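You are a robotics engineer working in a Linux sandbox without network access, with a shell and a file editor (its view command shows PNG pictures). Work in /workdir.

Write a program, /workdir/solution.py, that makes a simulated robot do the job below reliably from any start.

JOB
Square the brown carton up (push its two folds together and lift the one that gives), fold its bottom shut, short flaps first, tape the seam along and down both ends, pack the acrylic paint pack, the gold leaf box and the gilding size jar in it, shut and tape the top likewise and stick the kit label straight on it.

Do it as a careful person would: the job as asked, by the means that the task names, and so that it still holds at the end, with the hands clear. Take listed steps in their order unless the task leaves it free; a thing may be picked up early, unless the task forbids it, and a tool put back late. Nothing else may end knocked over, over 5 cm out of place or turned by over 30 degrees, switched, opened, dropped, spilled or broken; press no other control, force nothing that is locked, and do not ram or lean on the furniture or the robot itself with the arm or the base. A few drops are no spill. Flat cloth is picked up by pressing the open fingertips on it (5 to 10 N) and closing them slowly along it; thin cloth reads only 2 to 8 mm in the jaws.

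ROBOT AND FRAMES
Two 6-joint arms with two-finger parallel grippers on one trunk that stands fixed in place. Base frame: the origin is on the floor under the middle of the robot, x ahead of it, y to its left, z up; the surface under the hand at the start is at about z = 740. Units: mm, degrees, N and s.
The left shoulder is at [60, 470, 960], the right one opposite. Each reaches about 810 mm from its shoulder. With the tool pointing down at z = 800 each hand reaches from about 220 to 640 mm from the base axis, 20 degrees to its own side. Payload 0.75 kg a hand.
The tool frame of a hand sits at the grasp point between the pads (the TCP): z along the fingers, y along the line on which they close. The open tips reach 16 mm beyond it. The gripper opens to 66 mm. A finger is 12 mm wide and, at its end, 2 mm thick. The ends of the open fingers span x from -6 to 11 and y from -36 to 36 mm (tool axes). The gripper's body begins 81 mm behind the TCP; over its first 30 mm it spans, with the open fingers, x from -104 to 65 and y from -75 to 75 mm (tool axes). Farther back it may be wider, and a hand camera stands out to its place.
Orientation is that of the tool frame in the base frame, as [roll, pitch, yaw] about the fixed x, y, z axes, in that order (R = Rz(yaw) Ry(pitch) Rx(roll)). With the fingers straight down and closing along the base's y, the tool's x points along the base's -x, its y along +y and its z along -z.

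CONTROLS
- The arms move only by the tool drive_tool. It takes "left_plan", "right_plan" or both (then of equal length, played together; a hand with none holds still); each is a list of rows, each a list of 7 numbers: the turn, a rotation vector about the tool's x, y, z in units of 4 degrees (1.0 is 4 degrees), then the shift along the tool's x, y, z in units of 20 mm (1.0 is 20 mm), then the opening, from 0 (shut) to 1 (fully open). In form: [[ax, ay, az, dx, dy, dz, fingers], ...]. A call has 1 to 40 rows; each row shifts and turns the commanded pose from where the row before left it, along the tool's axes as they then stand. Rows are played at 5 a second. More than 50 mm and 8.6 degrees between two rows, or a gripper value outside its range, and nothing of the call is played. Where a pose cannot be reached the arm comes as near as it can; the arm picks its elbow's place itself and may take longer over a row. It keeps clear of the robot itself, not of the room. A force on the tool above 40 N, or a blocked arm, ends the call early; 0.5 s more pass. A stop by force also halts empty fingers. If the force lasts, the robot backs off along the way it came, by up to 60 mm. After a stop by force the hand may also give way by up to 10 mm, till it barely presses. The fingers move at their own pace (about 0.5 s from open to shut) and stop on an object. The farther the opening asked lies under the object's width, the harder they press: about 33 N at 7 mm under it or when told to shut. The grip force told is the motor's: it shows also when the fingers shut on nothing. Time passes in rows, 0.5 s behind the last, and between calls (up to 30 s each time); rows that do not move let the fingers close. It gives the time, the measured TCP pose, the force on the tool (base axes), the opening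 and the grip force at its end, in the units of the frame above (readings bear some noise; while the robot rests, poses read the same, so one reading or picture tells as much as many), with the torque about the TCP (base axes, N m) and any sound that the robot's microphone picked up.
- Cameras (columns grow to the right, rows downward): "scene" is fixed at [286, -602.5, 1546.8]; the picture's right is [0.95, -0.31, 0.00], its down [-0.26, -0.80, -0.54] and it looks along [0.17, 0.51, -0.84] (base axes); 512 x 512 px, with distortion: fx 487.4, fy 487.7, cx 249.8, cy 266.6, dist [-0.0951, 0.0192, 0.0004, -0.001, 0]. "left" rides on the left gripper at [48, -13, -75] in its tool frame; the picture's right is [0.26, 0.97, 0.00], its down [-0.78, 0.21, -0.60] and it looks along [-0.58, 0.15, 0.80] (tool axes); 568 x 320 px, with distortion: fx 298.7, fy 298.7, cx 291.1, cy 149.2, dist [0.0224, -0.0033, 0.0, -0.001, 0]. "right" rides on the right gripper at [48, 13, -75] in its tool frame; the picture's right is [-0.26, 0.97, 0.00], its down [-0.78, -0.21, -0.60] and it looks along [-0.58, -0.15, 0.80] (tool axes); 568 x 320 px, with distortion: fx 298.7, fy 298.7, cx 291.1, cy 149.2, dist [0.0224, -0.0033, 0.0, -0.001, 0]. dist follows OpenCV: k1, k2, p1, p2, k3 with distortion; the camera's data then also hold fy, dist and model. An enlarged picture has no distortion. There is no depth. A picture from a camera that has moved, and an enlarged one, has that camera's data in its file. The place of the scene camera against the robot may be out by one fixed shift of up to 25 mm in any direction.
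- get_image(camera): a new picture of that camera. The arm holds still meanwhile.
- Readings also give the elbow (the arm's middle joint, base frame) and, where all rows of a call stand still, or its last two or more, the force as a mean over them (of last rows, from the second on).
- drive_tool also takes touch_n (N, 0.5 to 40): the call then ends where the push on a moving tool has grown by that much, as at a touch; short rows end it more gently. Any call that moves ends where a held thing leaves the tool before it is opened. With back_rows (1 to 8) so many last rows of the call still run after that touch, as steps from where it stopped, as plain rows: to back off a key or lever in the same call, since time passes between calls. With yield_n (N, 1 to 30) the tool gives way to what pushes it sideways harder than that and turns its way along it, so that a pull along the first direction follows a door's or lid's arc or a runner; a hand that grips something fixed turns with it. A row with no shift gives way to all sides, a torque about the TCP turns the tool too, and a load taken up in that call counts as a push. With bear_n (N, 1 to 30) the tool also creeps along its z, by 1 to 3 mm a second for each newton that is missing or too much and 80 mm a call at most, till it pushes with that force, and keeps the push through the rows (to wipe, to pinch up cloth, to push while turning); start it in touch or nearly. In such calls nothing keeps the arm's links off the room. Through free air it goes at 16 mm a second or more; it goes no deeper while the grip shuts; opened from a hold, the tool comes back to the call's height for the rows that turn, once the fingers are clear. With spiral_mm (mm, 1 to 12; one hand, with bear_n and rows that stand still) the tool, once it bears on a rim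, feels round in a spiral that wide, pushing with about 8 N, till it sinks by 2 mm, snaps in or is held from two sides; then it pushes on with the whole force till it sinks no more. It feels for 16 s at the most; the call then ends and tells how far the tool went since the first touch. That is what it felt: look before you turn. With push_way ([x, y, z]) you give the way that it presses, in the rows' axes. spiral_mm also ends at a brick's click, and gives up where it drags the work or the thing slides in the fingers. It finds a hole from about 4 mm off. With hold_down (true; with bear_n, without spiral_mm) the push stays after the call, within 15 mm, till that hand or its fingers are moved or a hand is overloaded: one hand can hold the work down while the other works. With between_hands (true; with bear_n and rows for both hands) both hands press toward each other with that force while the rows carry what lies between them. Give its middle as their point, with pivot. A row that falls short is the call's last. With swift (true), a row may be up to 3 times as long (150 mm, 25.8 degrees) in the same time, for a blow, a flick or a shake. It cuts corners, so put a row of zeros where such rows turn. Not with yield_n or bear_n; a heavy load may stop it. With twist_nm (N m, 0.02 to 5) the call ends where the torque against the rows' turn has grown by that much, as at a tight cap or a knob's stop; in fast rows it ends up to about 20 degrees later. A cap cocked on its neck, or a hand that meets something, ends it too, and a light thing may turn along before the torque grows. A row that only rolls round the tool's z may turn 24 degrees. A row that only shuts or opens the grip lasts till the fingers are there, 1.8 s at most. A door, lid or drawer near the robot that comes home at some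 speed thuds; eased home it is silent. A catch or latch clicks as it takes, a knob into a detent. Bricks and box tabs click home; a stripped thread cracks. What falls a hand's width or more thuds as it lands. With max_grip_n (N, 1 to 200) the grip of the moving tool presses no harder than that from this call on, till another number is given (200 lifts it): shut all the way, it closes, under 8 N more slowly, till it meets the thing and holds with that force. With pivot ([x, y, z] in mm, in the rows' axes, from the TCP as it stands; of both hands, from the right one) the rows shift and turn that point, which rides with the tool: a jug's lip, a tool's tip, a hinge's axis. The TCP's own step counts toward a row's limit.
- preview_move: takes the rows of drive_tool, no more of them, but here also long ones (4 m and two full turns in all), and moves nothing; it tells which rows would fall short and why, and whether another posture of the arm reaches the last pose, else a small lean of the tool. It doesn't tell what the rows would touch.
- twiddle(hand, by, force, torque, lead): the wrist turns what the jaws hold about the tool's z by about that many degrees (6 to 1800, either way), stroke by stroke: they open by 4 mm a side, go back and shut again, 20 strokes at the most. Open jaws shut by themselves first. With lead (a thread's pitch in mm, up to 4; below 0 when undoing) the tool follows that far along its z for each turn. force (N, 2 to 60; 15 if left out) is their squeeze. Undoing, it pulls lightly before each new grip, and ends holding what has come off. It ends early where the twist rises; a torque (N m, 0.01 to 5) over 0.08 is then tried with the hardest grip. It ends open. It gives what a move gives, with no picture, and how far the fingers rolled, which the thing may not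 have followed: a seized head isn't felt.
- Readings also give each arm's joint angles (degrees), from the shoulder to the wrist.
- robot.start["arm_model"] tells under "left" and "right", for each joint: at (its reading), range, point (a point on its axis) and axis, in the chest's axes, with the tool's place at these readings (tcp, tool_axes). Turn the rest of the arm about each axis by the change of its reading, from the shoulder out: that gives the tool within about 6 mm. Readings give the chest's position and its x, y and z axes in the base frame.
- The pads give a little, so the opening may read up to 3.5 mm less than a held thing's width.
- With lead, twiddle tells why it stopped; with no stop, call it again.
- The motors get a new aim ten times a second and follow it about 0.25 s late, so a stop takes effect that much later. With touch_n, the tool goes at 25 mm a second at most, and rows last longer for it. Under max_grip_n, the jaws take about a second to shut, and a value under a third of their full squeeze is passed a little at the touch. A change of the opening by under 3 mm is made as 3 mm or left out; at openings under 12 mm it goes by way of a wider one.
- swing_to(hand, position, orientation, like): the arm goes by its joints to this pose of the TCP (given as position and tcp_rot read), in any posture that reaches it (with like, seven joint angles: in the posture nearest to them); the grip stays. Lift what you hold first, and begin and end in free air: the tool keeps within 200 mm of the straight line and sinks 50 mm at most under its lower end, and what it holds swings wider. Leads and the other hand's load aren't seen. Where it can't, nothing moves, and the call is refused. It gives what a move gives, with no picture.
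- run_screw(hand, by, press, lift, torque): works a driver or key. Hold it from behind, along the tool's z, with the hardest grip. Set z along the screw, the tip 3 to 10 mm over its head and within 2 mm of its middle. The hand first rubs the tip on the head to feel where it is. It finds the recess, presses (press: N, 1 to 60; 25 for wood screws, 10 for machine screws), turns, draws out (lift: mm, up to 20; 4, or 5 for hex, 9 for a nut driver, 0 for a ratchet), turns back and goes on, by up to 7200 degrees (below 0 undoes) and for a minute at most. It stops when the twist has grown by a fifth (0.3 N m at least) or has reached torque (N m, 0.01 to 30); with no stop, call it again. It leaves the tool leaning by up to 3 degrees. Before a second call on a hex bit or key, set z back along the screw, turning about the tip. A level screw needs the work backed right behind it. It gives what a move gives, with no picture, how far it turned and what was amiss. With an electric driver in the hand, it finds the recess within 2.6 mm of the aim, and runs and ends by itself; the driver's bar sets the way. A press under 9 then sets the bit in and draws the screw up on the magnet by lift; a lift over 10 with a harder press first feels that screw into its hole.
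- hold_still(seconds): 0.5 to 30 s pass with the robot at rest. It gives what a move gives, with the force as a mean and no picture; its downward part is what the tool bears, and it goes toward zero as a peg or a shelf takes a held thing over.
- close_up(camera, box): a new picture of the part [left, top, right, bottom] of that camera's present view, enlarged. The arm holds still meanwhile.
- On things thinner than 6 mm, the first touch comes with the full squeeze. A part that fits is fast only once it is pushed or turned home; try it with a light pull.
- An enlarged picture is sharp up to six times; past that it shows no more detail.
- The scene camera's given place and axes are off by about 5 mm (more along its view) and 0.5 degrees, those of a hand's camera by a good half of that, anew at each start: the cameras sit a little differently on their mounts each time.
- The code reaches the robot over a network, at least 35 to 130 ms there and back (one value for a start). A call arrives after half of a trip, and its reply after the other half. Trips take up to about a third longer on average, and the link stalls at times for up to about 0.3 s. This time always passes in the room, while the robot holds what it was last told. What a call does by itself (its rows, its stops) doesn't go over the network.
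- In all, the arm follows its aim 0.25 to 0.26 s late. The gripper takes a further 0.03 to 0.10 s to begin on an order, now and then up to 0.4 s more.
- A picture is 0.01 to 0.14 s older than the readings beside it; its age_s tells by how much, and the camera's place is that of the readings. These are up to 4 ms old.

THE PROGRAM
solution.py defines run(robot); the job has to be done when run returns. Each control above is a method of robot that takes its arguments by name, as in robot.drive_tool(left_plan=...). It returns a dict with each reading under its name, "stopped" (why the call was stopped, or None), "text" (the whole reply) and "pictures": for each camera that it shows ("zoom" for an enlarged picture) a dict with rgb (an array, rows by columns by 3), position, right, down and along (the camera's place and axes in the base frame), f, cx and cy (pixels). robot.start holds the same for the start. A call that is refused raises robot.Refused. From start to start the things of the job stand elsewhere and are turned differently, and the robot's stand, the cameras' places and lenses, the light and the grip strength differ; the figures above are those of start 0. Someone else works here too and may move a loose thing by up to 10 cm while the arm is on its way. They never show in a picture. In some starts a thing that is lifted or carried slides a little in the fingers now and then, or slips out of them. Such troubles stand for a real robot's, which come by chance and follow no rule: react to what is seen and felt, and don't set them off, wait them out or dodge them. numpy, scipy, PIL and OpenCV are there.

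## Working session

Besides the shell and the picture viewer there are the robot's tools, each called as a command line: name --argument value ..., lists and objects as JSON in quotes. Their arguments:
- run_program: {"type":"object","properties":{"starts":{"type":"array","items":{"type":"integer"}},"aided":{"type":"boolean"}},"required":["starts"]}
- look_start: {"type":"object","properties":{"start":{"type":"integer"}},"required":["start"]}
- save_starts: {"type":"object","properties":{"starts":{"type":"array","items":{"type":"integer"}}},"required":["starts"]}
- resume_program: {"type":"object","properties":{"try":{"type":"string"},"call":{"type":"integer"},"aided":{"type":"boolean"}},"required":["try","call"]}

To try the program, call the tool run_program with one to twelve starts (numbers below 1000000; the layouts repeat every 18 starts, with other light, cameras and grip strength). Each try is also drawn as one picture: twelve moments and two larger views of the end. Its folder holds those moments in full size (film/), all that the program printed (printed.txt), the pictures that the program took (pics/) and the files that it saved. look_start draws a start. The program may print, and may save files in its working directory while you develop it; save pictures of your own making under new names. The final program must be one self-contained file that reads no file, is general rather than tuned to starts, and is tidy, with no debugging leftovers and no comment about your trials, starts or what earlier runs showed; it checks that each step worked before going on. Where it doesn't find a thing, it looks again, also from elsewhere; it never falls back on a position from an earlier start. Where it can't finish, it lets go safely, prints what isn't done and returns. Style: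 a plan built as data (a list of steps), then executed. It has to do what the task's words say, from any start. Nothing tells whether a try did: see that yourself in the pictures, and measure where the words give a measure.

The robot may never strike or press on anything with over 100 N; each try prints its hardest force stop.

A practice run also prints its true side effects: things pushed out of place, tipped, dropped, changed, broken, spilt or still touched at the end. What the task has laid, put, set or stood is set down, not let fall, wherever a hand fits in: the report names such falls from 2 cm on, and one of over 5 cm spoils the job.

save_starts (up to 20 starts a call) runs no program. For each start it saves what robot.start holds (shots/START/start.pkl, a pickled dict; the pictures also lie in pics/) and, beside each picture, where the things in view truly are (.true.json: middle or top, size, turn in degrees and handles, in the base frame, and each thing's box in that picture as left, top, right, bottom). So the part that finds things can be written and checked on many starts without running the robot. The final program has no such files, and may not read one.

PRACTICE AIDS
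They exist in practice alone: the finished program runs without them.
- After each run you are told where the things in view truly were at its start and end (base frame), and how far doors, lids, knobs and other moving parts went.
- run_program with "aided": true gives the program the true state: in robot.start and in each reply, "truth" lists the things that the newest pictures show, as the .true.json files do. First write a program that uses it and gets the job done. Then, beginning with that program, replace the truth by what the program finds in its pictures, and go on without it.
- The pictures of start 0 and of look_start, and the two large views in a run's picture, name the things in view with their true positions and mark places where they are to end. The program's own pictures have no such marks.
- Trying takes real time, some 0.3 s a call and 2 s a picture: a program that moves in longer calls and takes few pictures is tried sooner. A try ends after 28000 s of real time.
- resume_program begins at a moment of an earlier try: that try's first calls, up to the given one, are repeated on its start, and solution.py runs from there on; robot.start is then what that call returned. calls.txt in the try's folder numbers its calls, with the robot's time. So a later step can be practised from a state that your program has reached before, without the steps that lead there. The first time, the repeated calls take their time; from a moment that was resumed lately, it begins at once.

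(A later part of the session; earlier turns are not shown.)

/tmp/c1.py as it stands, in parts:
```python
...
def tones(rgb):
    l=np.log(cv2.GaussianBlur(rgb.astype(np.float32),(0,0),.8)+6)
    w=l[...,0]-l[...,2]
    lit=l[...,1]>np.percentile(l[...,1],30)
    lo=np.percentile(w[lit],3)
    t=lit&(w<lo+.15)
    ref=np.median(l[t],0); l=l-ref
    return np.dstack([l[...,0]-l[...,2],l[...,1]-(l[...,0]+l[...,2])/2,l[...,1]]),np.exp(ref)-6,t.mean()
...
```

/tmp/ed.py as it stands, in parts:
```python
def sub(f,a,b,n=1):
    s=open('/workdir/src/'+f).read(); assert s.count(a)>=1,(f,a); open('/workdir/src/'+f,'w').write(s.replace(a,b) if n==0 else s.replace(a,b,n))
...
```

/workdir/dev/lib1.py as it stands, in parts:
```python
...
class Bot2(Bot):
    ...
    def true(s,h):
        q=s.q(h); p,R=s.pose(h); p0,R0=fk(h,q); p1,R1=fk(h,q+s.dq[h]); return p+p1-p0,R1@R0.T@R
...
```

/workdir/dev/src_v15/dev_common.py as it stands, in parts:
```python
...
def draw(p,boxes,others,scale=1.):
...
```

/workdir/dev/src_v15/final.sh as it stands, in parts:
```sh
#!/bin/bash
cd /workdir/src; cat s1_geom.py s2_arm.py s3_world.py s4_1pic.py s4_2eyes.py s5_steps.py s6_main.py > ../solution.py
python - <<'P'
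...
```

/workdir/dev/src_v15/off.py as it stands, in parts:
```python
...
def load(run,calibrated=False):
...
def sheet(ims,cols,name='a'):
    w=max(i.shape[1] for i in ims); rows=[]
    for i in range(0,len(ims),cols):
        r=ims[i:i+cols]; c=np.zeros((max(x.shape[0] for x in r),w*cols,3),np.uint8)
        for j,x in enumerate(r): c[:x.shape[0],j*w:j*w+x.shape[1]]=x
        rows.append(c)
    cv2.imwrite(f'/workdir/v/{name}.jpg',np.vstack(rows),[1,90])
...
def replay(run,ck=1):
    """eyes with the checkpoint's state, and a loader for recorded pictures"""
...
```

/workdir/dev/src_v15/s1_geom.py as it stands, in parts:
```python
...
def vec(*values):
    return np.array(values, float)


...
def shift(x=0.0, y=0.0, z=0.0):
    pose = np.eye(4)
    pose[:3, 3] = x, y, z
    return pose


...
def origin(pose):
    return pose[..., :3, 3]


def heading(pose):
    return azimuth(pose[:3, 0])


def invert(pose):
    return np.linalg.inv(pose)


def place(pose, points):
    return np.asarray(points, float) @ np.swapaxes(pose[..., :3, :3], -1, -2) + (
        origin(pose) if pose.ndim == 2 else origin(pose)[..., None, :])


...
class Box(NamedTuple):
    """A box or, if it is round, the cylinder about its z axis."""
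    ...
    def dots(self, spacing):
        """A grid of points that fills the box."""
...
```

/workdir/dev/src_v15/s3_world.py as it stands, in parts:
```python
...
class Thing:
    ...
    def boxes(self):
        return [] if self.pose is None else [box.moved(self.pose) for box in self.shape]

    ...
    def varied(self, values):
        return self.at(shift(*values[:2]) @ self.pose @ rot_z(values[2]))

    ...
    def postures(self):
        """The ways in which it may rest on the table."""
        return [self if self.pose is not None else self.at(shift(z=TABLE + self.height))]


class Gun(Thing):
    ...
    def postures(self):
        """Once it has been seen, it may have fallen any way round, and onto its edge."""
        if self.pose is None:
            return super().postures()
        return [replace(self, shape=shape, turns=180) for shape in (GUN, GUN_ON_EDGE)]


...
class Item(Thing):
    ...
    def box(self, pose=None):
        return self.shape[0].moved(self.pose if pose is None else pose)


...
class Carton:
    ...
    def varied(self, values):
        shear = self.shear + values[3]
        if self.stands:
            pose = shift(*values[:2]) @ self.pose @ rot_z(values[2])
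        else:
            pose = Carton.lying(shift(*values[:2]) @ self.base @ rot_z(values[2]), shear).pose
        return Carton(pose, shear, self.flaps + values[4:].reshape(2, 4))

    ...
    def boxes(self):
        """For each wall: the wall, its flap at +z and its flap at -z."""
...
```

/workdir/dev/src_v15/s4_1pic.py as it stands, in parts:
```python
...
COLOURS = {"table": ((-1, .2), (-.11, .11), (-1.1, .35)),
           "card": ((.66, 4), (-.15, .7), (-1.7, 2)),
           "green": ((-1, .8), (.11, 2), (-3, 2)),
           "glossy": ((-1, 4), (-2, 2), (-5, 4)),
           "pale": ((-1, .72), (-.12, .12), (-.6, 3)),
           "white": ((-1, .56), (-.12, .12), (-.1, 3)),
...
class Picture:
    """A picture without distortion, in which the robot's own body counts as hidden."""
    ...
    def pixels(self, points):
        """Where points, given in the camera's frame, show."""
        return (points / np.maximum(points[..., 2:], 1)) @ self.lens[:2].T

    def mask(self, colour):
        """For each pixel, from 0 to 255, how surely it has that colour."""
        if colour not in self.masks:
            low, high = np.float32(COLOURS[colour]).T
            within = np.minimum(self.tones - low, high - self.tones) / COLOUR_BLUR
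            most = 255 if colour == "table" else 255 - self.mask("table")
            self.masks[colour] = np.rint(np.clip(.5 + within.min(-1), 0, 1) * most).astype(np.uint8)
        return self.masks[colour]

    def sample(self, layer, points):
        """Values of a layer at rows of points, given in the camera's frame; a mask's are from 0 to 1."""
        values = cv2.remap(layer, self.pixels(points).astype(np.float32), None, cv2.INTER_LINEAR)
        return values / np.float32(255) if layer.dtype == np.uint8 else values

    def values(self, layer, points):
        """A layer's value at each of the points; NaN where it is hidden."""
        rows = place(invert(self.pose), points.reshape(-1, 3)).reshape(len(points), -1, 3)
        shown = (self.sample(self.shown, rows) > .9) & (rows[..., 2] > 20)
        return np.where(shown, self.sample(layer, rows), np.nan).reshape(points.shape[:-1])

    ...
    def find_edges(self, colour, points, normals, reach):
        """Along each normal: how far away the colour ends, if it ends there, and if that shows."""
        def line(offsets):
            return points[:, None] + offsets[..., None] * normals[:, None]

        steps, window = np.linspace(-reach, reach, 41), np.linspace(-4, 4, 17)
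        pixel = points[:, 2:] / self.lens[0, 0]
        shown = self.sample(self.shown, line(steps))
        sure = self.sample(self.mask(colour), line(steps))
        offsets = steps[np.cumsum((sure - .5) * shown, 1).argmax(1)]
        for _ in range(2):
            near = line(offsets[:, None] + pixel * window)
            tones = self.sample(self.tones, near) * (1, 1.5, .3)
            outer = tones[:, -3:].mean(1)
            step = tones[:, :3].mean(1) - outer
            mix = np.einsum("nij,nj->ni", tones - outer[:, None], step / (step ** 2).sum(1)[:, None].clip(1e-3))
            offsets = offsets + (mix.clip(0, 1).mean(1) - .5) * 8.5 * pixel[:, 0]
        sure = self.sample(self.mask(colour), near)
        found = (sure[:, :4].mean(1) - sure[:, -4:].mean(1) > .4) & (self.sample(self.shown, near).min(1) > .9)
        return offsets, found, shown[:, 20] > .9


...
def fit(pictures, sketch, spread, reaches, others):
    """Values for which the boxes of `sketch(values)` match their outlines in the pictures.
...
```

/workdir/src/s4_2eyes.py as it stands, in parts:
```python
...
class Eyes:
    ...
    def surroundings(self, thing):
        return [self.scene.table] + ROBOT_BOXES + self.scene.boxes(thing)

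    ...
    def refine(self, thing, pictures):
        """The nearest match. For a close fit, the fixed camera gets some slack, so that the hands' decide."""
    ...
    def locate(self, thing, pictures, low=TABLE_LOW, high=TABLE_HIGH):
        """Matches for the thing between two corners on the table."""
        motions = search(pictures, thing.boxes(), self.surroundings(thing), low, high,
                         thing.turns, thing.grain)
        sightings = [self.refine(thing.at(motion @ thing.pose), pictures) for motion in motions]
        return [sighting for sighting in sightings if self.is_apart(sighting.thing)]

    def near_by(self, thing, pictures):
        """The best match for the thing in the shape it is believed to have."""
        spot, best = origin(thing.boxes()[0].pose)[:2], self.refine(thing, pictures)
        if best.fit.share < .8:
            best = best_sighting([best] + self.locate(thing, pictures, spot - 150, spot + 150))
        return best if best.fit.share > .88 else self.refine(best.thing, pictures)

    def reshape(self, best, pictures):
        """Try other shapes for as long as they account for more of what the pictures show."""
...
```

```bash
cd /workdir; export OMP_NUM_THREADS=1 OPENBLAS_NUM_THREADS=1; cat > /tmp/q.py <<'E'
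exec(open('/workdir/src/off.py').read())
np.set_printoptions(precision=1,suppress=True)
E,pics,S=replay('120_start4017',1); s=E.scene; paint,box,jar=s.items
box.pose=shift(391-362,206-94)@box.pose
P=pics(83,87); ims=[]
for g in box.postures():
    r=E.near_by(g,P); print(origin(r.thing.pose),heading(r.thing.pose),r.thing.size,r.fit[1:],r.fit.sure)
    ims+= [draw(p,r.thing.boxes(),E.surroundings(box)) for p in P]
    for x in E.locate(g,P,origin(g.pose)[:2]-150,origin(g.pose)[:2]+150): print('   ',origin(x.thing.pose),heading(x.thing.pose),x.fit[1:])
sheet(ims,3)
E
python /tmp/q.py
```

```text
[348.5 134.9 740. ] -47.09488084855227 [85. 50. 32.] (46, 96, 1.5401518825140263) False
    [351.8 135.4 740. ] -57.54587343693455 (38, 93, 2.0348256417160004)
    [335.9 146.5 740. ] -43.420189780227425 (37, 101, 2.790448402421744)
    [324.8 135.2 740. ] -133.76990146302396 (31, 92, 1.9744594421035044)
    [336.9 119.  740. ] -87.7205542414783 (24, 88, 2.988934444080155)
[350.9 137.7 740. ] -45.458401295571946 [85. 32. 50.] (52, 109, 1.2801639882055624) False
    [350.8 137.8 740. ] -45.67246162880133 (49, 97, 1.420192854309985)
    [374.8 117.3 740. ] -50.49310949204332 (30, 79, 4.8756068925645515)
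    [331.4 129.8 740. ] -94.42426468309566 (19, 95, 3.2142901822696035)
    [324.6 160.5 740. ] -31.187157043176327 (27, 84, 3.999850205406573)
```

View /workdir/v/a.jpg

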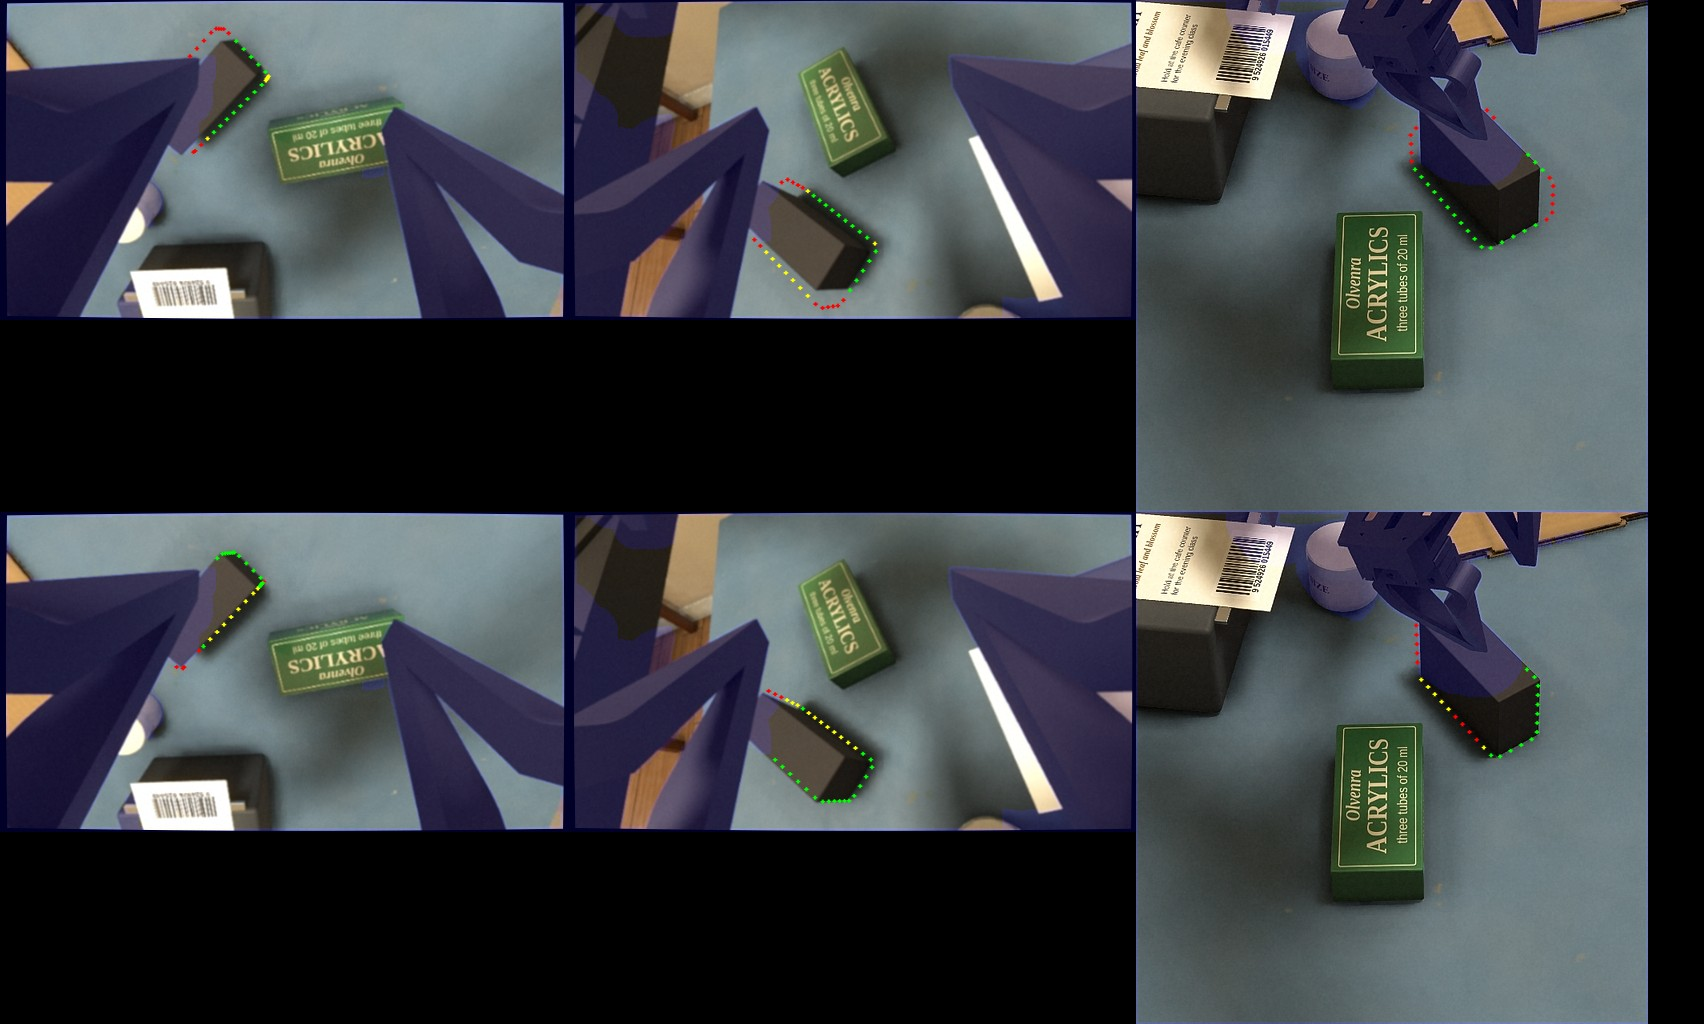

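```bash
cd /workdir; export OMP_NUM_THREADS=1 OPENBLAS_NUM_THREADS=1; cat > /tmp/q.py <<'E'
exec(open('/workdir/src/off.py').read())
np.set_printoptions(precision=2,suppress=True,linewidth=170)
E,pics,S=replay('120_start4017',1); s=E.scene; paint,box,jar=s.items
box.pose=shift(391-362,206-94)@box.pose
P=pics(83,87); ims=[]
g=box.postures()[1]; r=E.near_by(g,P)
for p in P:
    c=p.pixels(place(invert(p.pose),origin(r.thing.boxes()[0].pose))).astype(int); h=85
    im=cv2.undistort(p.shot['rgb'],p.lens,vec(*p.shot.get('dist',[0]*5)))[...,::-1]
    def crop(a): a=cv2.copyMakeBorder(a,h,h,h,h,cv2.BORDER_CONSTANT); return cv2.resize(a[c[1]:c[1]+2*h,c[0]:c[0]+2*h],None,fx=3,fy=3,interpolation=cv2.INTER_CUBIC)
    a=crop((255*(im/255.)**.55).astype(np.uint8)); 
    pts=p.pixels(place(invert(p.pose),r.thing.boxes()[0].dots(1e3)))
    for q in pts: cv2.circle(a,tuple(((q-c+h)*3+1).astype(int)),3,(0,255,255),-1)
    ims+=[a,cv2.cvtColor(crop(p.mask('glossy')),cv2.COLOR_GRAY2BGR)]
sheet(ims[::2]+ims[1::2],3)
E
python /tmp/q.py
```

```text
(no output)
```

View /workdir/v/a.jpg

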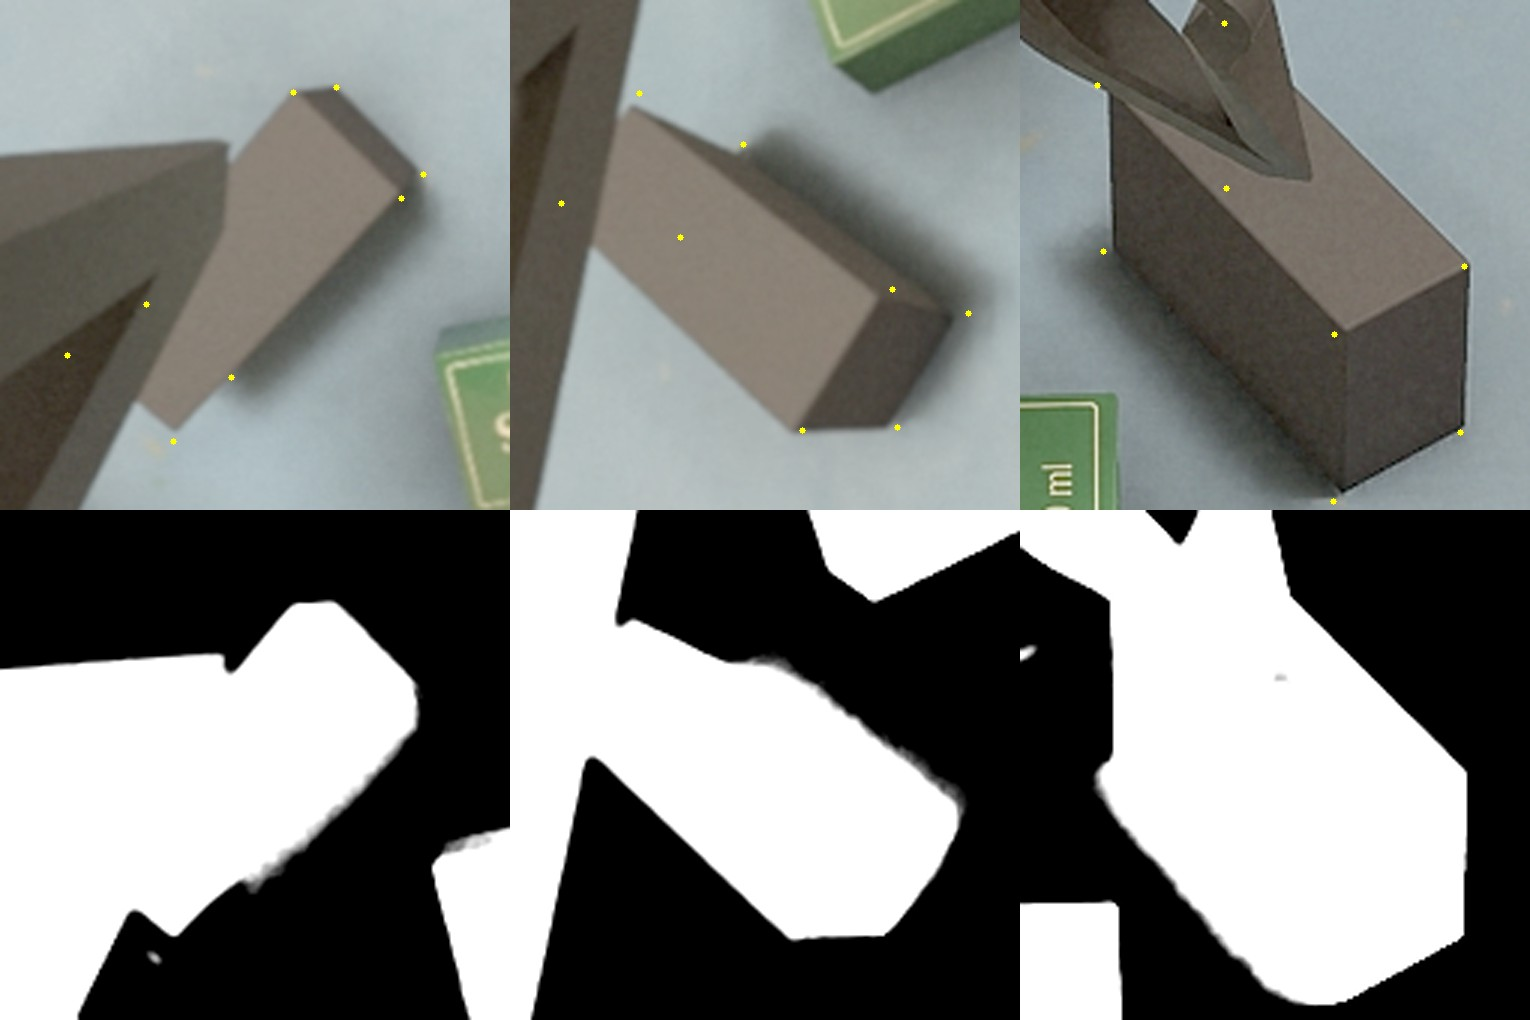

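```bash
cd /workdir; export OMP_NUM_THREADS=1 OPENBLAS_NUM_THREADS=1; cat > /tmp/q.py <<'E'
exec(open('/workdir/src/off.py').read())
np.set_printoptions(precision=2,suppress=True,linewidth=170)
E,pics,S=replay('120_start4017',1); s=E.scene; paint,box,jar=s.items
box.pose=shift(391-362,206-94)@box.pose
P=pics(83,87); ims=[]
g=box.postures()[1]; r=E.near_by(g,P)
for p in P:
    ys=np.arange(8,36,2.); pts=place(r.thing.pose,[(x,y,0) for y in ys for x in np.linspace(-20,20,9)]).reshape(len(ys),9,3)
    print(p.camera.name,p.camera.table_tone)
    for k in range(3): print('  ',p.sample(p.tones[...,k].copy(),place(invert(p.pose),pts.reshape(-1,3)).reshape(len(ys),9,3)).mean(1))
E
python /tmp/q.py; grep -h "gold leaf box" runs/120_*/log.txt | grep -o "\(find\|confirm\) [A-Za-z]* \[[0-9]*/[0-9]*" | awk -F'[[/]' '{printf "%.2f\n",($2+2)/($3+4)}' | sort -n | awk '{a[NR]=$1} END{for(i=0;i<=10;i++) printf "%s ",a[1+int(i*(NR-1)/10)]; print NR}'
```

```text
left [-0.14  0.06  5.  ]
   [0.4  0.4  0.4  0.38 0.3  0.21 0.18 0.16 0.12 0.08 0.05 0.02 0.01 0.  ]
   [-0.04 -0.04 -0.04 -0.04  0.01  0.02  0.02  0.02  0.02  0.   -0.   -0.01 -0.01 -0.01]
   [-0.61 -0.62 -0.63 -0.81 -1.24 -1.29 -1.24 -1.15 -1.02 -0.82 -0.6  -0.43 -0.31 -0.23]
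right [-0.13  0.06  4.9 ]
   [0.44 0.44 0.41 0.3  0.23 0.2  0.16 0.13 0.1  0.07 0.05 0.03 0.02 0.02]
   [-0.03 -0.02 -0.01  0.02  0.03  0.03  0.02  0.01  0.01 -0.   -0.   -0.   -0.   -0.  ]
   [-1.21 -1.23 -1.28 -1.43 -1.39 -1.27 -1.12 -0.93 -0.71 -0.5  -0.33 -0.2  -0.12 -0.08]
scene [-0.15  0.05  4.9 ]
   [ 0.42  0.45  0.47  0.31  0.18  0.19  0.17  0.13  0.07  0.03  0.01  0.   -0.01 -0.01]
   [-0.02 -0.02 -0.    0.01  0.04  0.03  0.03  0.02  0.01 -0.    0.   -0.   -0.   -0.  ]
   [-1.71 -1.84 -2.01 -2.   -1.77 -1.54 -1.4  -1.26 -1.04 -0.8  -0.62 -0.46 -0.35 -0.3 ]
0.56 0.71 0.77 0.81 0.84 0.86 0.89 0.90 0.93 0.94 0.96 86
```

```bash
cd /workdir; export OMP_NUM_THREADS=1 OPENBLAS_NUM_THREADS=1; cat > /tmp/col.py <<'E'
import sys; RUNS=sys.argv[1:]
exec(open('/workdir/src/off.py').read())
np.set_printoptions(precision=2,suppress=True,linewidth=170)
VAR={'old':((-1,.2),(-.11,.11),(-1.1,.35)),'a':((-1,.2),(-.11,.11),(-1.5,.35)),'b':((-1,.26),(-.11,.11),(-1.5,.35)),'c':((-1,.28),(-.11,.11),(-1.9,.35))}
tot={}
for run in RUNS:
    E,pics,S=replay(run,1); s=E.scene; P=pics(40,S['n']); line=run
    for th in (*s.items,s.feeder,s.gun):
        line+=f' | {th.name[:5]}'
        for k,v in VAR.items():
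            COLOURS['table']=v
            for p in P: p.masks={}
            r=E.refine(th,P); d=np.linalg.norm(origin(r.thing.pose)-origin(th.pose)); line+=f' {r.fit.share:.2f}'+(f'({d:.0f})' if d>1.5 else '')
    print(line,flush=True)
E
(python /tmp/col.py $(cd runs; ls -d 120_*) > /tmp/c1.txt & python /tmp/col.py $(cd runs; ls -d 119_*) > /tmp/c2.txt; wait); cat /tmp/c1.txt /tmp/c2.txt
```

```text
120_start4014 | acryl 0.86 0.86 0.86 0.85 | gold  0.77(2) 0.78(2) 0.77 0.77 | gildi 0.95 0.95 0.95 0.95 | label 0.84(2) 0.84(2) 0.84(2) 0.84(2) | tape  0.74 0.74 0.74 0.74
120_start4015 | acryl 0.73 0.73 0.73 0.73 | gold  0.76(2) 0.76(2) 0.73(2) 0.72(2) | gildi 0.92 0.92 0.92 0.92 | label 0.76 0.76 0.79 0.78 | tape  0.77 0.77 0.77 0.77
120_start4016 | acryl 0.88 0.88 0.88 0.88 | gold  0.81 0.75 0.72 0.71 | gildi 0.93 0.93 0.93 0.93 | label 0.88 0.88 0.88 0.88 | tape  0.75 0.75 0.75 0.75
120_start4017 | acryl 0.84 0.84 0.84 0.84 | gold  0.70(2) 0.72(2) 0.75(3) 0.71(3) | gildi 0.87 0.87 0.86 0.86 | label 0.91 0.91 0.92 0.93 | tape  0.79 0.79 0.79 0.79
120_start4018 | acryl 0.94 0.94 0.94 0.94 | gold  0.89 0.91 0.88 0.88 | gildi 0.97 0.97 0.97 0.97 | label 0.87 0.87 0.87 0.88 | tape  0.77 0.77 0.77 0.77
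120_start4019 | acryl 0.85 0.85 0.85 0.85 | gold  0.73 0.65 0.62 0.61 | gildi 0.93 0.93 0.93 0.93 | label 0.76 0.76 0.75 0.75 | tape  0.72 0.72 0.72 0.72
120_start4020 | acryl 0.84 0.84 0.84 0.84 | gold  0.64 0.63 0.61 0.60 | gildi 0.93 0.93 0.93 0.93 | label 0.76 0.76 0.77 0.76 | tape  0.74 0.74 0.74 0.74
120_start4021 | acryl 0.66(2) 0.66(2) 0.66(2) 0.66(2) | gold  0.82 0.80 0.77 0.74 | gildi 0.92 0.92 0.92 0.92 | label 0.80 0.80 0.81 0.81 | tape  0.79 0.79 0.79 0.79
120_start4022 | acryl 0.89 0.89 0.89 0.89 | gold  0.66 0.67 0.64(3) 0.63(4) | gildi 0.69 0.69 0.70 0.69 | label 0.80 0.80 0.80 0.80 | tape  0.73 0.73 0.73 0.73
120_start4023 | acryl 0.90 0.90 0.90 0.90 | gold  0.70 0.65 0.66 0.61 | gildi 0.88 0.88 0.88 0.88 | label 0.92(2) 0.92(2) 0.92(2) 0.92(2) | tape  0.80(2) 0.80(2) 0.80(2) 0.80(2)
120_start4024 | acryl 0.91 0.91 0.91 0.91 | gold  0.79 0.79 0.78 0.77 | gildi 0.98 0.98 0.98 0.98 | label 0.83 0.83 0.83 0.83 | tape  0.81 0.81 0.81 0.81
120_start4025 | acryl 0.84 0.84 0.84 0.84 | gold  0.63 0.62(4) 0.62(4) 0.58(5) | gildi 0.92 0.92 0.92 0.92 | label 0.87 0.87 0.86 0.87 | tape  0.71 0.71 0.71 0.71
119_start3006 | acryl 0.77 0.77 0.76 0.76 | gold  0.81 0.81 0.78 0.78 | gildi 0.88(2) 0.88(2) 0.86(2) 0.85(2) | label 0.87 0.87 0.86 0.86 | tape  0.77 0.77 0.77 0.77
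119_start3007 | acryl 0.75 0.75 0.74 0.74 | gold  0.65(3) 0.67(3) 0.65(4) 0.63(4) | gildi 0.90(3) 0.90(3) 0.90(3) 0.90(3) | label 0.83 0.83 0.84 0.84 | tape  0.78 0.78 0.78 0.78
119_start3008 | acryl 0.91 0.91 0.92 0.92 | gold  0.81 0.74 0.71 0.62 | gildi 0.93 0.93 0.94 0.94 | label 0.84 0.84 0.84 0.84 | tape  0.78 0.78 0.78 0.78
119_start3009 | acryl 0.78 0.78 0.78 0.78 | gold  0.62 0.61 0.61 0.58 | gildi 0.87 0.87 0.86 0.86 | label 0.86 0.86 0.86 0.87 | tape  0.80 0.80 0.80 0.80
119_start3010 | acryl 0.92 0.92 0.92 0.92 | gold  0.77 0.75 0.75 0.74 | gildi 0.94 0.94 0.94 0.94 | label 0.79(2) 0.79(2) 0.79(2) 0.79(2) | tape  0.77 0.77 0.77 0.77
119_start3011 | acryl 0.93 0.93 0.93 0.93 | gold  0.75 0.64 0.62 0.60 | gildi 0.85 0.85 0.85 0.85 | label 0.86 0.86 0.87 0.86 | tape  0.70 0.70 0.70 0.70
119_start3012 | acryl 0.92 0.92 0.92 0.92 | gold  0.72 0.71 0.78(2) 0.74(2) | gildi 0.95 0.95 0.94 0.94 | label 0.78 0.78 0.81 0.81 | tape  0.72 0.72 0.72 0.72
119_start3015 | acryl 0.76 0.76 0.76 0.76 | gold  0.60 0.66(2) 0.61(2) 0.63(2) | gildi 0.93 0.93 0.93 0.93 | label 0.90 0.90 0.90 0.90 | tape  0.82 0.82 0.82 0.82
119_start3017 | acryl 0.87 0.87 0.87 0.87 | gold  0.61 0.61 0.60 0.55 | gildi 0.82 0.82 0.82 0.82 | label 0.83 0.83 0.83 0.83 | tape  0.77(2) 0.77(2) 0.77(2) 0.77(2)
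119_start3018 | acryl 0.83 0.83 0.83 0.83 | gold  0.77 0.72 0.71 0.71 | gildi 0.92 0.92 0.92 0.92 | label 0.78(2) 0.78(2) 0.78 0.78 | tape  0.74 0.74 0.74 0.74
119_start3020 | acryl 0.85 0.85 0.85 0.85 | gold  0.71 0.70 0.69 0.67 | gildi 0.92 0.92 0.92 0.92 | label 0.68 0.68 0.68 0.68 | tape  0.77 0.77 0.77 0.77
119_start3023 | acryl 0.70 0.70 0.70 0.70 | gold  0.70(2) 0.69(3) 0.69(3) 0.68(3) | gildi 0.78 0.78 0.78 0.78 | label 0.93 0.93 0.93 0.93 | tape  0.79 0.79 0.79 0.79
```

```bash
cd /workdir; export OMP_NUM_THREADS=1 OPENBLAS_NUM_THREADS=1; grep -n "def draw" -A22 src/dev_common.py; cat > /tmp/q.py <<'E'
import sys; RUNS=sys.argv[1:]
exec(open('/workdir/src/off.py').read())
ims=[]
for run in RUNS:
    E,pics,S=replay(run,1); s=E.scene; P=pics(40,S['n']); th=s.items[1]; r=E.refine(th,P); row=[]
    for p in P:
        loc=place(invert(p.pose),origin(r.thing.boxes()[0].pose)); c=p.pixels(loc).astype(int); h=int(70*p.lens[0,0]/loc[2])
        H,W=p.shown.shape
        if not(10<c[0]<W-10 and 10<c[1]<H-10) or loc[2]<50: continue
        f=fit([p],lambda v:r.thing.boxes(),vec(1e-3,1e-3),(3,),E.surroundings(th))
        if f.shown<8: continue
        a=cv2.copyMakeBorder(draw(p,r.thing.boxes(),E.surroundings(th)),h,h,h,h,cv2.BORDER_CONSTANT)[c[1]:c[1]+2*h,c[0]:c[0]+2*h]
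        a=cv2.resize((255*(a/255.)**.7).astype(np.uint8),(260,260),interpolation=cv2.INTER_CUBIC); cv2.putText(a,f'{run[9:]} {p.n} {f.matched}/{f.shown}',(3,14),0,.45,(0,255,255),1); row.append(a)
    ims+=(row+[np.zeros((260,260,3),np.uint8)]*6)[:6]
sheet(ims,6)
E
python /tmp/q.py 120_start4025 120_start4020 119_start3009 119_start3015 119_start3017 120_start4022
```

```text
60:def draw(p,boxes,others,scale=1.):
61-    im=cv2.undistort(p.shot['rgb'],p.lens,vec(*p.shot.get('dist',[0]*5)))[...,::-1].copy(); im[p.shown<.5,0]=np.minimum(im[p.shown<.5,0],200)+40
62-    im=cv2.resize(im,None,fx=scale,fy=scale,interpolation=cv2.INTER_CUBIC)
63-    o=outline_of(boxes,origin(p.pose),4,others); pts=place(invert(p.pose),o.on(boxes)); n=o.normals@p.pose[:3,:3]
64-    for c in set(o.colours):
65-        k=o.colours==c; off,found,vis=p.find_edges(c,pts[k],n[k],4)
66-        for uv,a,f,v in zip(p.pixels(pts[k]),off,found,vis):
67-            if v: cv2.circle(im,tuple((((uv+.5)*scale-.5)*16).round().astype(int).tolist()),24,(0,255,0) if f and abs(a)<3 else (0,255,255) if f else (0,0,255),-1,cv2.LINE_AA,4)
68-    return im
69-def strip(ims,h=320): return np.hstack([cv2.resize(i,(int(i.shape[1]*h/i.shape[0]),h),interpolation=cv2.INTER_AREA) for i in ims])
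```

View /workdir/v/a.jpg

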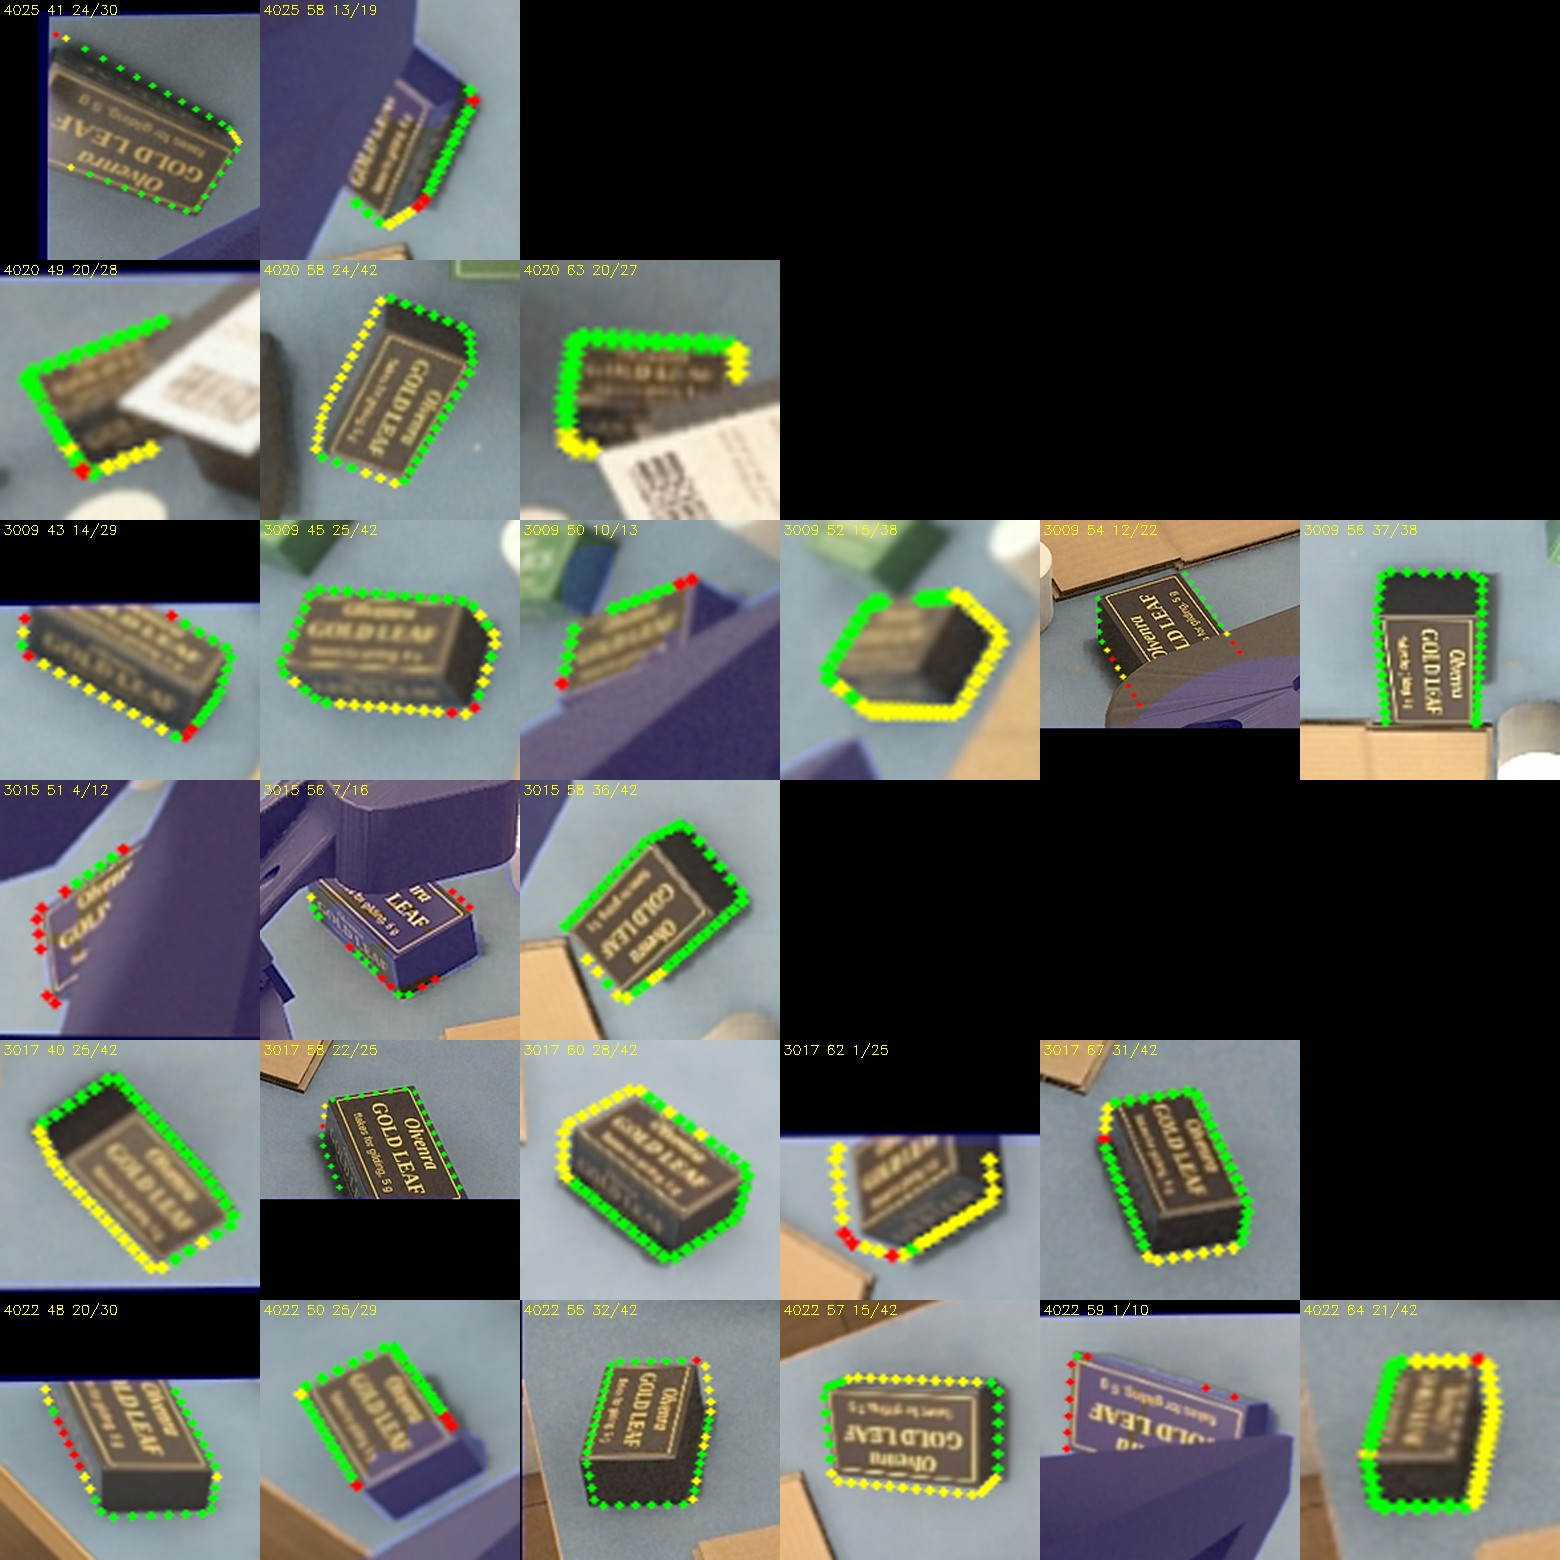

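```bash
cd /workdir; export OMP_NUM_THREADS=1 OPENBLAS_NUM_THREADS=1; cp src/s4_1pic.py /tmp/s4_1pic_old.py; cat > /tmp/e.py <<'E'
exec(open('/tmp/ed.py').read())
sub('s4_1pic.py','''           "card": ((.66''','''           "shade": ((-1, .3), (-.11, .11), (-2, -.9)),     # on the table, or a dark face that mirrors it
           "card": ((.66''')
sub('s4_1pic.py','''            most = 255 if colour == "table" else 255 - self.mask("table")
''','''            most = 255
            if colour not in ("table", "shade"):
                most -= np.maximum(self.mask("table"), self.mask("shade") // 2)
''')
sub('s4_1pic.py','''np.cumsum((sure - .5) * shown, 1).argmax(1)]''','''(np.cumsum((sure - .5) * shown, 1) - np.abs(steps) / reach).argmax(1)]''')
E
python /tmp/e.py; cat > /tmp/col.py <<'E'
import sys; RUNS=sys.argv[1:]
exec(open('/workdir/src/off.py').read())
np.set_printoptions(precision=2,suppress=True,linewidth=170)
NEW=(Picture.mask,Picture.find_edges); G=dict(globals()); exec(open('/tmp/s4_1pic_old.py').read(),G); OLD=(G['Picture'].mask,G['Picture'].find_edges)
VAR=[(OLD,None),(NEW,((-1,.3),(-.11,.11),(-2,-.9))),(NEW,((-1,.24),(-.11,.11),(-1.7,-.9)))]
def use(v,P):
    Picture.mask,Picture.find_edges=v[0]
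    if v[1]: COLOURS['shade']=v[1]
    for p in P: p.masks={}
if RUNS[0].startswith('120'):
    E,pics,S=replay('120_start4017',1); s=E.scene; paint,box,jar=s.items
    box.pose=shift(391-362,206-94)@box.pose; P=pics(83,87)
    for v in VAR:
        use(v,P)
        for g in box.postures(): r=E.near_by(g,P); print(origin(r.thing.pose),round(heading(r.thing.pose)),r.thing.size,r.fit[1:],r.fit.sure)
for run in RUNS:
    E,pics,S=replay(run,1); s=E.scene; P=pics(40,S['n']); line=run[9:]
    for th in (*s.items,s.feeder,s.gun,s.carton):
        line+=f' | {th.name[:3]}'
        for v in VAR:
            use(v,P); r=E.refine(th,P); d=np.linalg.norm(origin(r.thing.pose)-origin(th.pose)); line+=f' {r.fit.share*100:.0f}'+(f'({d:.0f})' if d>2.5 else '')
    print(line,flush=True)
E
(python /tmp/col.py $(cd runs; ls -d 120_*) > /tmp/c1.txt & python /tmp/col.py $(cd runs; ls -d 119_*) > /tmp/c2.txt; wait); cat /tmp/c1.txt /tmp/c2.txt
```

```text
[348.46 134.87 740.  ] -47 [85. 50. 32.] (46, 96, 1.5401518825140263) False
[350.9  137.71 740.  ] -45 [85. 32. 50.] (52, 109, 1.2801639882055624) False
[344.15 130.69 740.  ] -46 [85. 50. 32.] (55, 103, 1.4849610316198079) False
[350.54 136.94 740.  ] -46 [85. 32. 50.] (81, 95, 1.2368841887949267) True
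[348.55 134.92 740.  ] -47 [85. 50. 32.] (44, 96, 1.5277328096890759) False
[350.82 137.7  740.  ] -46 [85. 32. 50.] (72, 100, 1.2283580127137916) True
4014 | acr 86 86 86 | gol 77 78 79 | gil 95 95 95 | lab 84 85 85 | tap 74 74 74 | car 98 98 98
4015 | acr 73 73 73 | gol 76 76 76 | gil 92 91 91 | lab 76 77 77 | tap 78 77 77 | car 97 97 97
4016 | acr 88 88 88 | gol 81 81 81 | gil 93 93 93 | lab 88 88 88 | tap 75 75 75 | car 96 96 96
4017 | acr 84 85 85 | gol 70 77 73 | gil 86 86 86 | lab 90 90 90 | tap 79 79 79 | car 95 95 95
4018 | acr 95 95 95 | gol 89 91 91 | gil 97 97 97 | lab 88 88 88 | tap 77 77 77 | car 94 94 94
4019 | acr 87 87 87 | gol 74 73 73 | gil 94 94 94 | lab 77 77 77 | tap 72 72 72 | car 93 93 93
4020 | acr 84 84 84 | gol 65 64 65 | gil 94 93 93 | lab 79 79 79 | tap 74 74 74 | car 99 99 99
4021 | acr 66 68 68 | gol 84 83 84 | gil 92 92 92 | lab 81 81 81 | tap 79 79 79 | car 97 97 97
4022 | acr 89 90 90 | gol 66 67 67 | gil 71 71 71 | lab 78 78 78 | tap 73 73 73 | car 90 90 90
4023 | acr 90 90 90 | gol 67 67 67 | gil 88 88 88 | lab 92 92 92 | tap 80 80 80 | car 98 98 98
4024 | acr 91 91 91 | gol 79 80 80 | gil 98 98 98 | lab 83 83 83 | tap 81 81 81 | car 94 94 94
4025 | acr 85 85 85 | gol 64 57(4) 59(4) | gil 92 92 92 | lab 87 87 87 | tap 71 71 71 | car 96 96 96
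3006 | acr 77 77 77 | gol 81 81 82 | gil 88 88 88 | lab 87 87 87 | tap 77 77 77 | car 96 96 96
3007 | acr 75 75 75 | gol 66(3) 67(3) 67(3) | gil 90(3) 90(3) 90(3) | lab 82 83 83 | tap 79 79 79 | car 93 93 93
3008 | acr 91 91 91 | gol 81 80 80 | gil 91 92 92 | lab 84 84 84 | tap 78 78 78 | car 94 94 94
3009 | acr 78 78 78 | gol 62 62 61 | gil 87 87 87 | lab 86 86 86 | tap 80 80 80 | car 96 96 96
3010 | acr 92 91 91 | gol 78 78 78 | gil 94 94 94 | lab 79 79 79 | tap 77 77 77 | car 95 95 95
3011 | acr 93 93 93 | gol 76 75 75 | gil 85 85 85 | lab 85 85 85 | tap 70 70 70 | car 95 95 95
3012 | acr 92 92 92 | gol 71 82 75 | gil 95 95 95 | lab 79 79 79 | tap 72 72 72 | car 98 98 98
3015 | acr 77 77 77 | gol 60 61 63 | gil 94 94 94 | lab 89 89 89 | tap 82 82 82 | car 98 98 98
3017 | acr 87 88 88 | gol 61 64 62 | gil 82 82 82 | lab 83 83 83 | tap 77 77 77 | car 89 89 89
3018 | acr 83 84 84 | gol 77 80 80 | gil 94 94 94 | lab 77 78 78 | tap 74 73 73 | car 96 96 96
3020 | acr 85 85 85 | gol 71 71 71 | gil 93 93 93 | lab 68 68 68 | tap 77 78 78 | car 97 97 97
3023 | acr 70 70 70 | gol 71 70(3) 70(3) | gil 78 78 78 | lab 93 93 93 | tap 79 80 80 | car 96 96 96
```

```bash
cd /workdir; export OMP_NUM_THREADS=1 OPENBLAS_NUM_THREADS=1; python - <<'E'
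import json,glob
for f in sorted(glob.glob('shots/[0-3]/pics/*scene.true.json')):
    d=json.load(open(f)); d=d if isinstance(d,list) else d.get('things',d)
    print([(t['name'][:8],t.get('size')) for t in d if any(k in t['name'] for k in('gold','jar','paint'))])
E
cat > /tmp/q.py <<'E'
import sys; RUNS=sys.argv[1:]
exec(open('/workdir/src/off.py').read())
np.set_printoptions(precision=1,suppress=True,linewidth=170)
out=[]
for run in RUNS:
    E,pics,S=replay(run,1); s=E.scene; P=pics(40,S['n']); row=[]
    for th in s.items:
        def sk(v):
            b=th.shape[0]; h=b.half+v[3:]/2; return replace(th,shape=[Box(shift(z=h[2]),h,b.colour,b.is_round)]).varied(v[:3]).boxes()
        r=fit(P,sk,np.r_[th.spread,4,4,4],(9,5,3,3),E.surroundings(th)); row+=list(r.values[3:])
    out.append(row)
print(np.median(out,0),np.std(out,0))
E
python /tmp/q.py $(cd runs; ls -d 120_*)
```

```text
[('acrylic ', [110.0, 52.0, 28.0]), ('gold lea', [85.0, 50.0, 32.0]), ('gilding ', [48.0, 48.0, 41.0])]
[('acrylic ', [110.0, 52.0, 28.0]), ('gold lea', [85.0, 50.0, 32.0]), ('gilding ', [48.0, 48.0, 41.0])]
[('acrylic ', [110.0, 52.0, 28.0]), ('gold lea', [85.0, 50.0, 32.0]), ('gilding ', [48.0, 48.0, 41.0])]
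[('acrylic ', [110.0, 52.0, 28.0]), ('gold lea', [85.0, 50.0, 32.0]), ('gilding ', [48.0, 48.0, 41.0])]
[-0.8 -0.9 -1.2 -1.1 -1.8 -1.3 -0.7 -0.4 -0.4] [1.4 1.1 0.9 1.  0.8 0.7 0.7 0.8 1.1]
```

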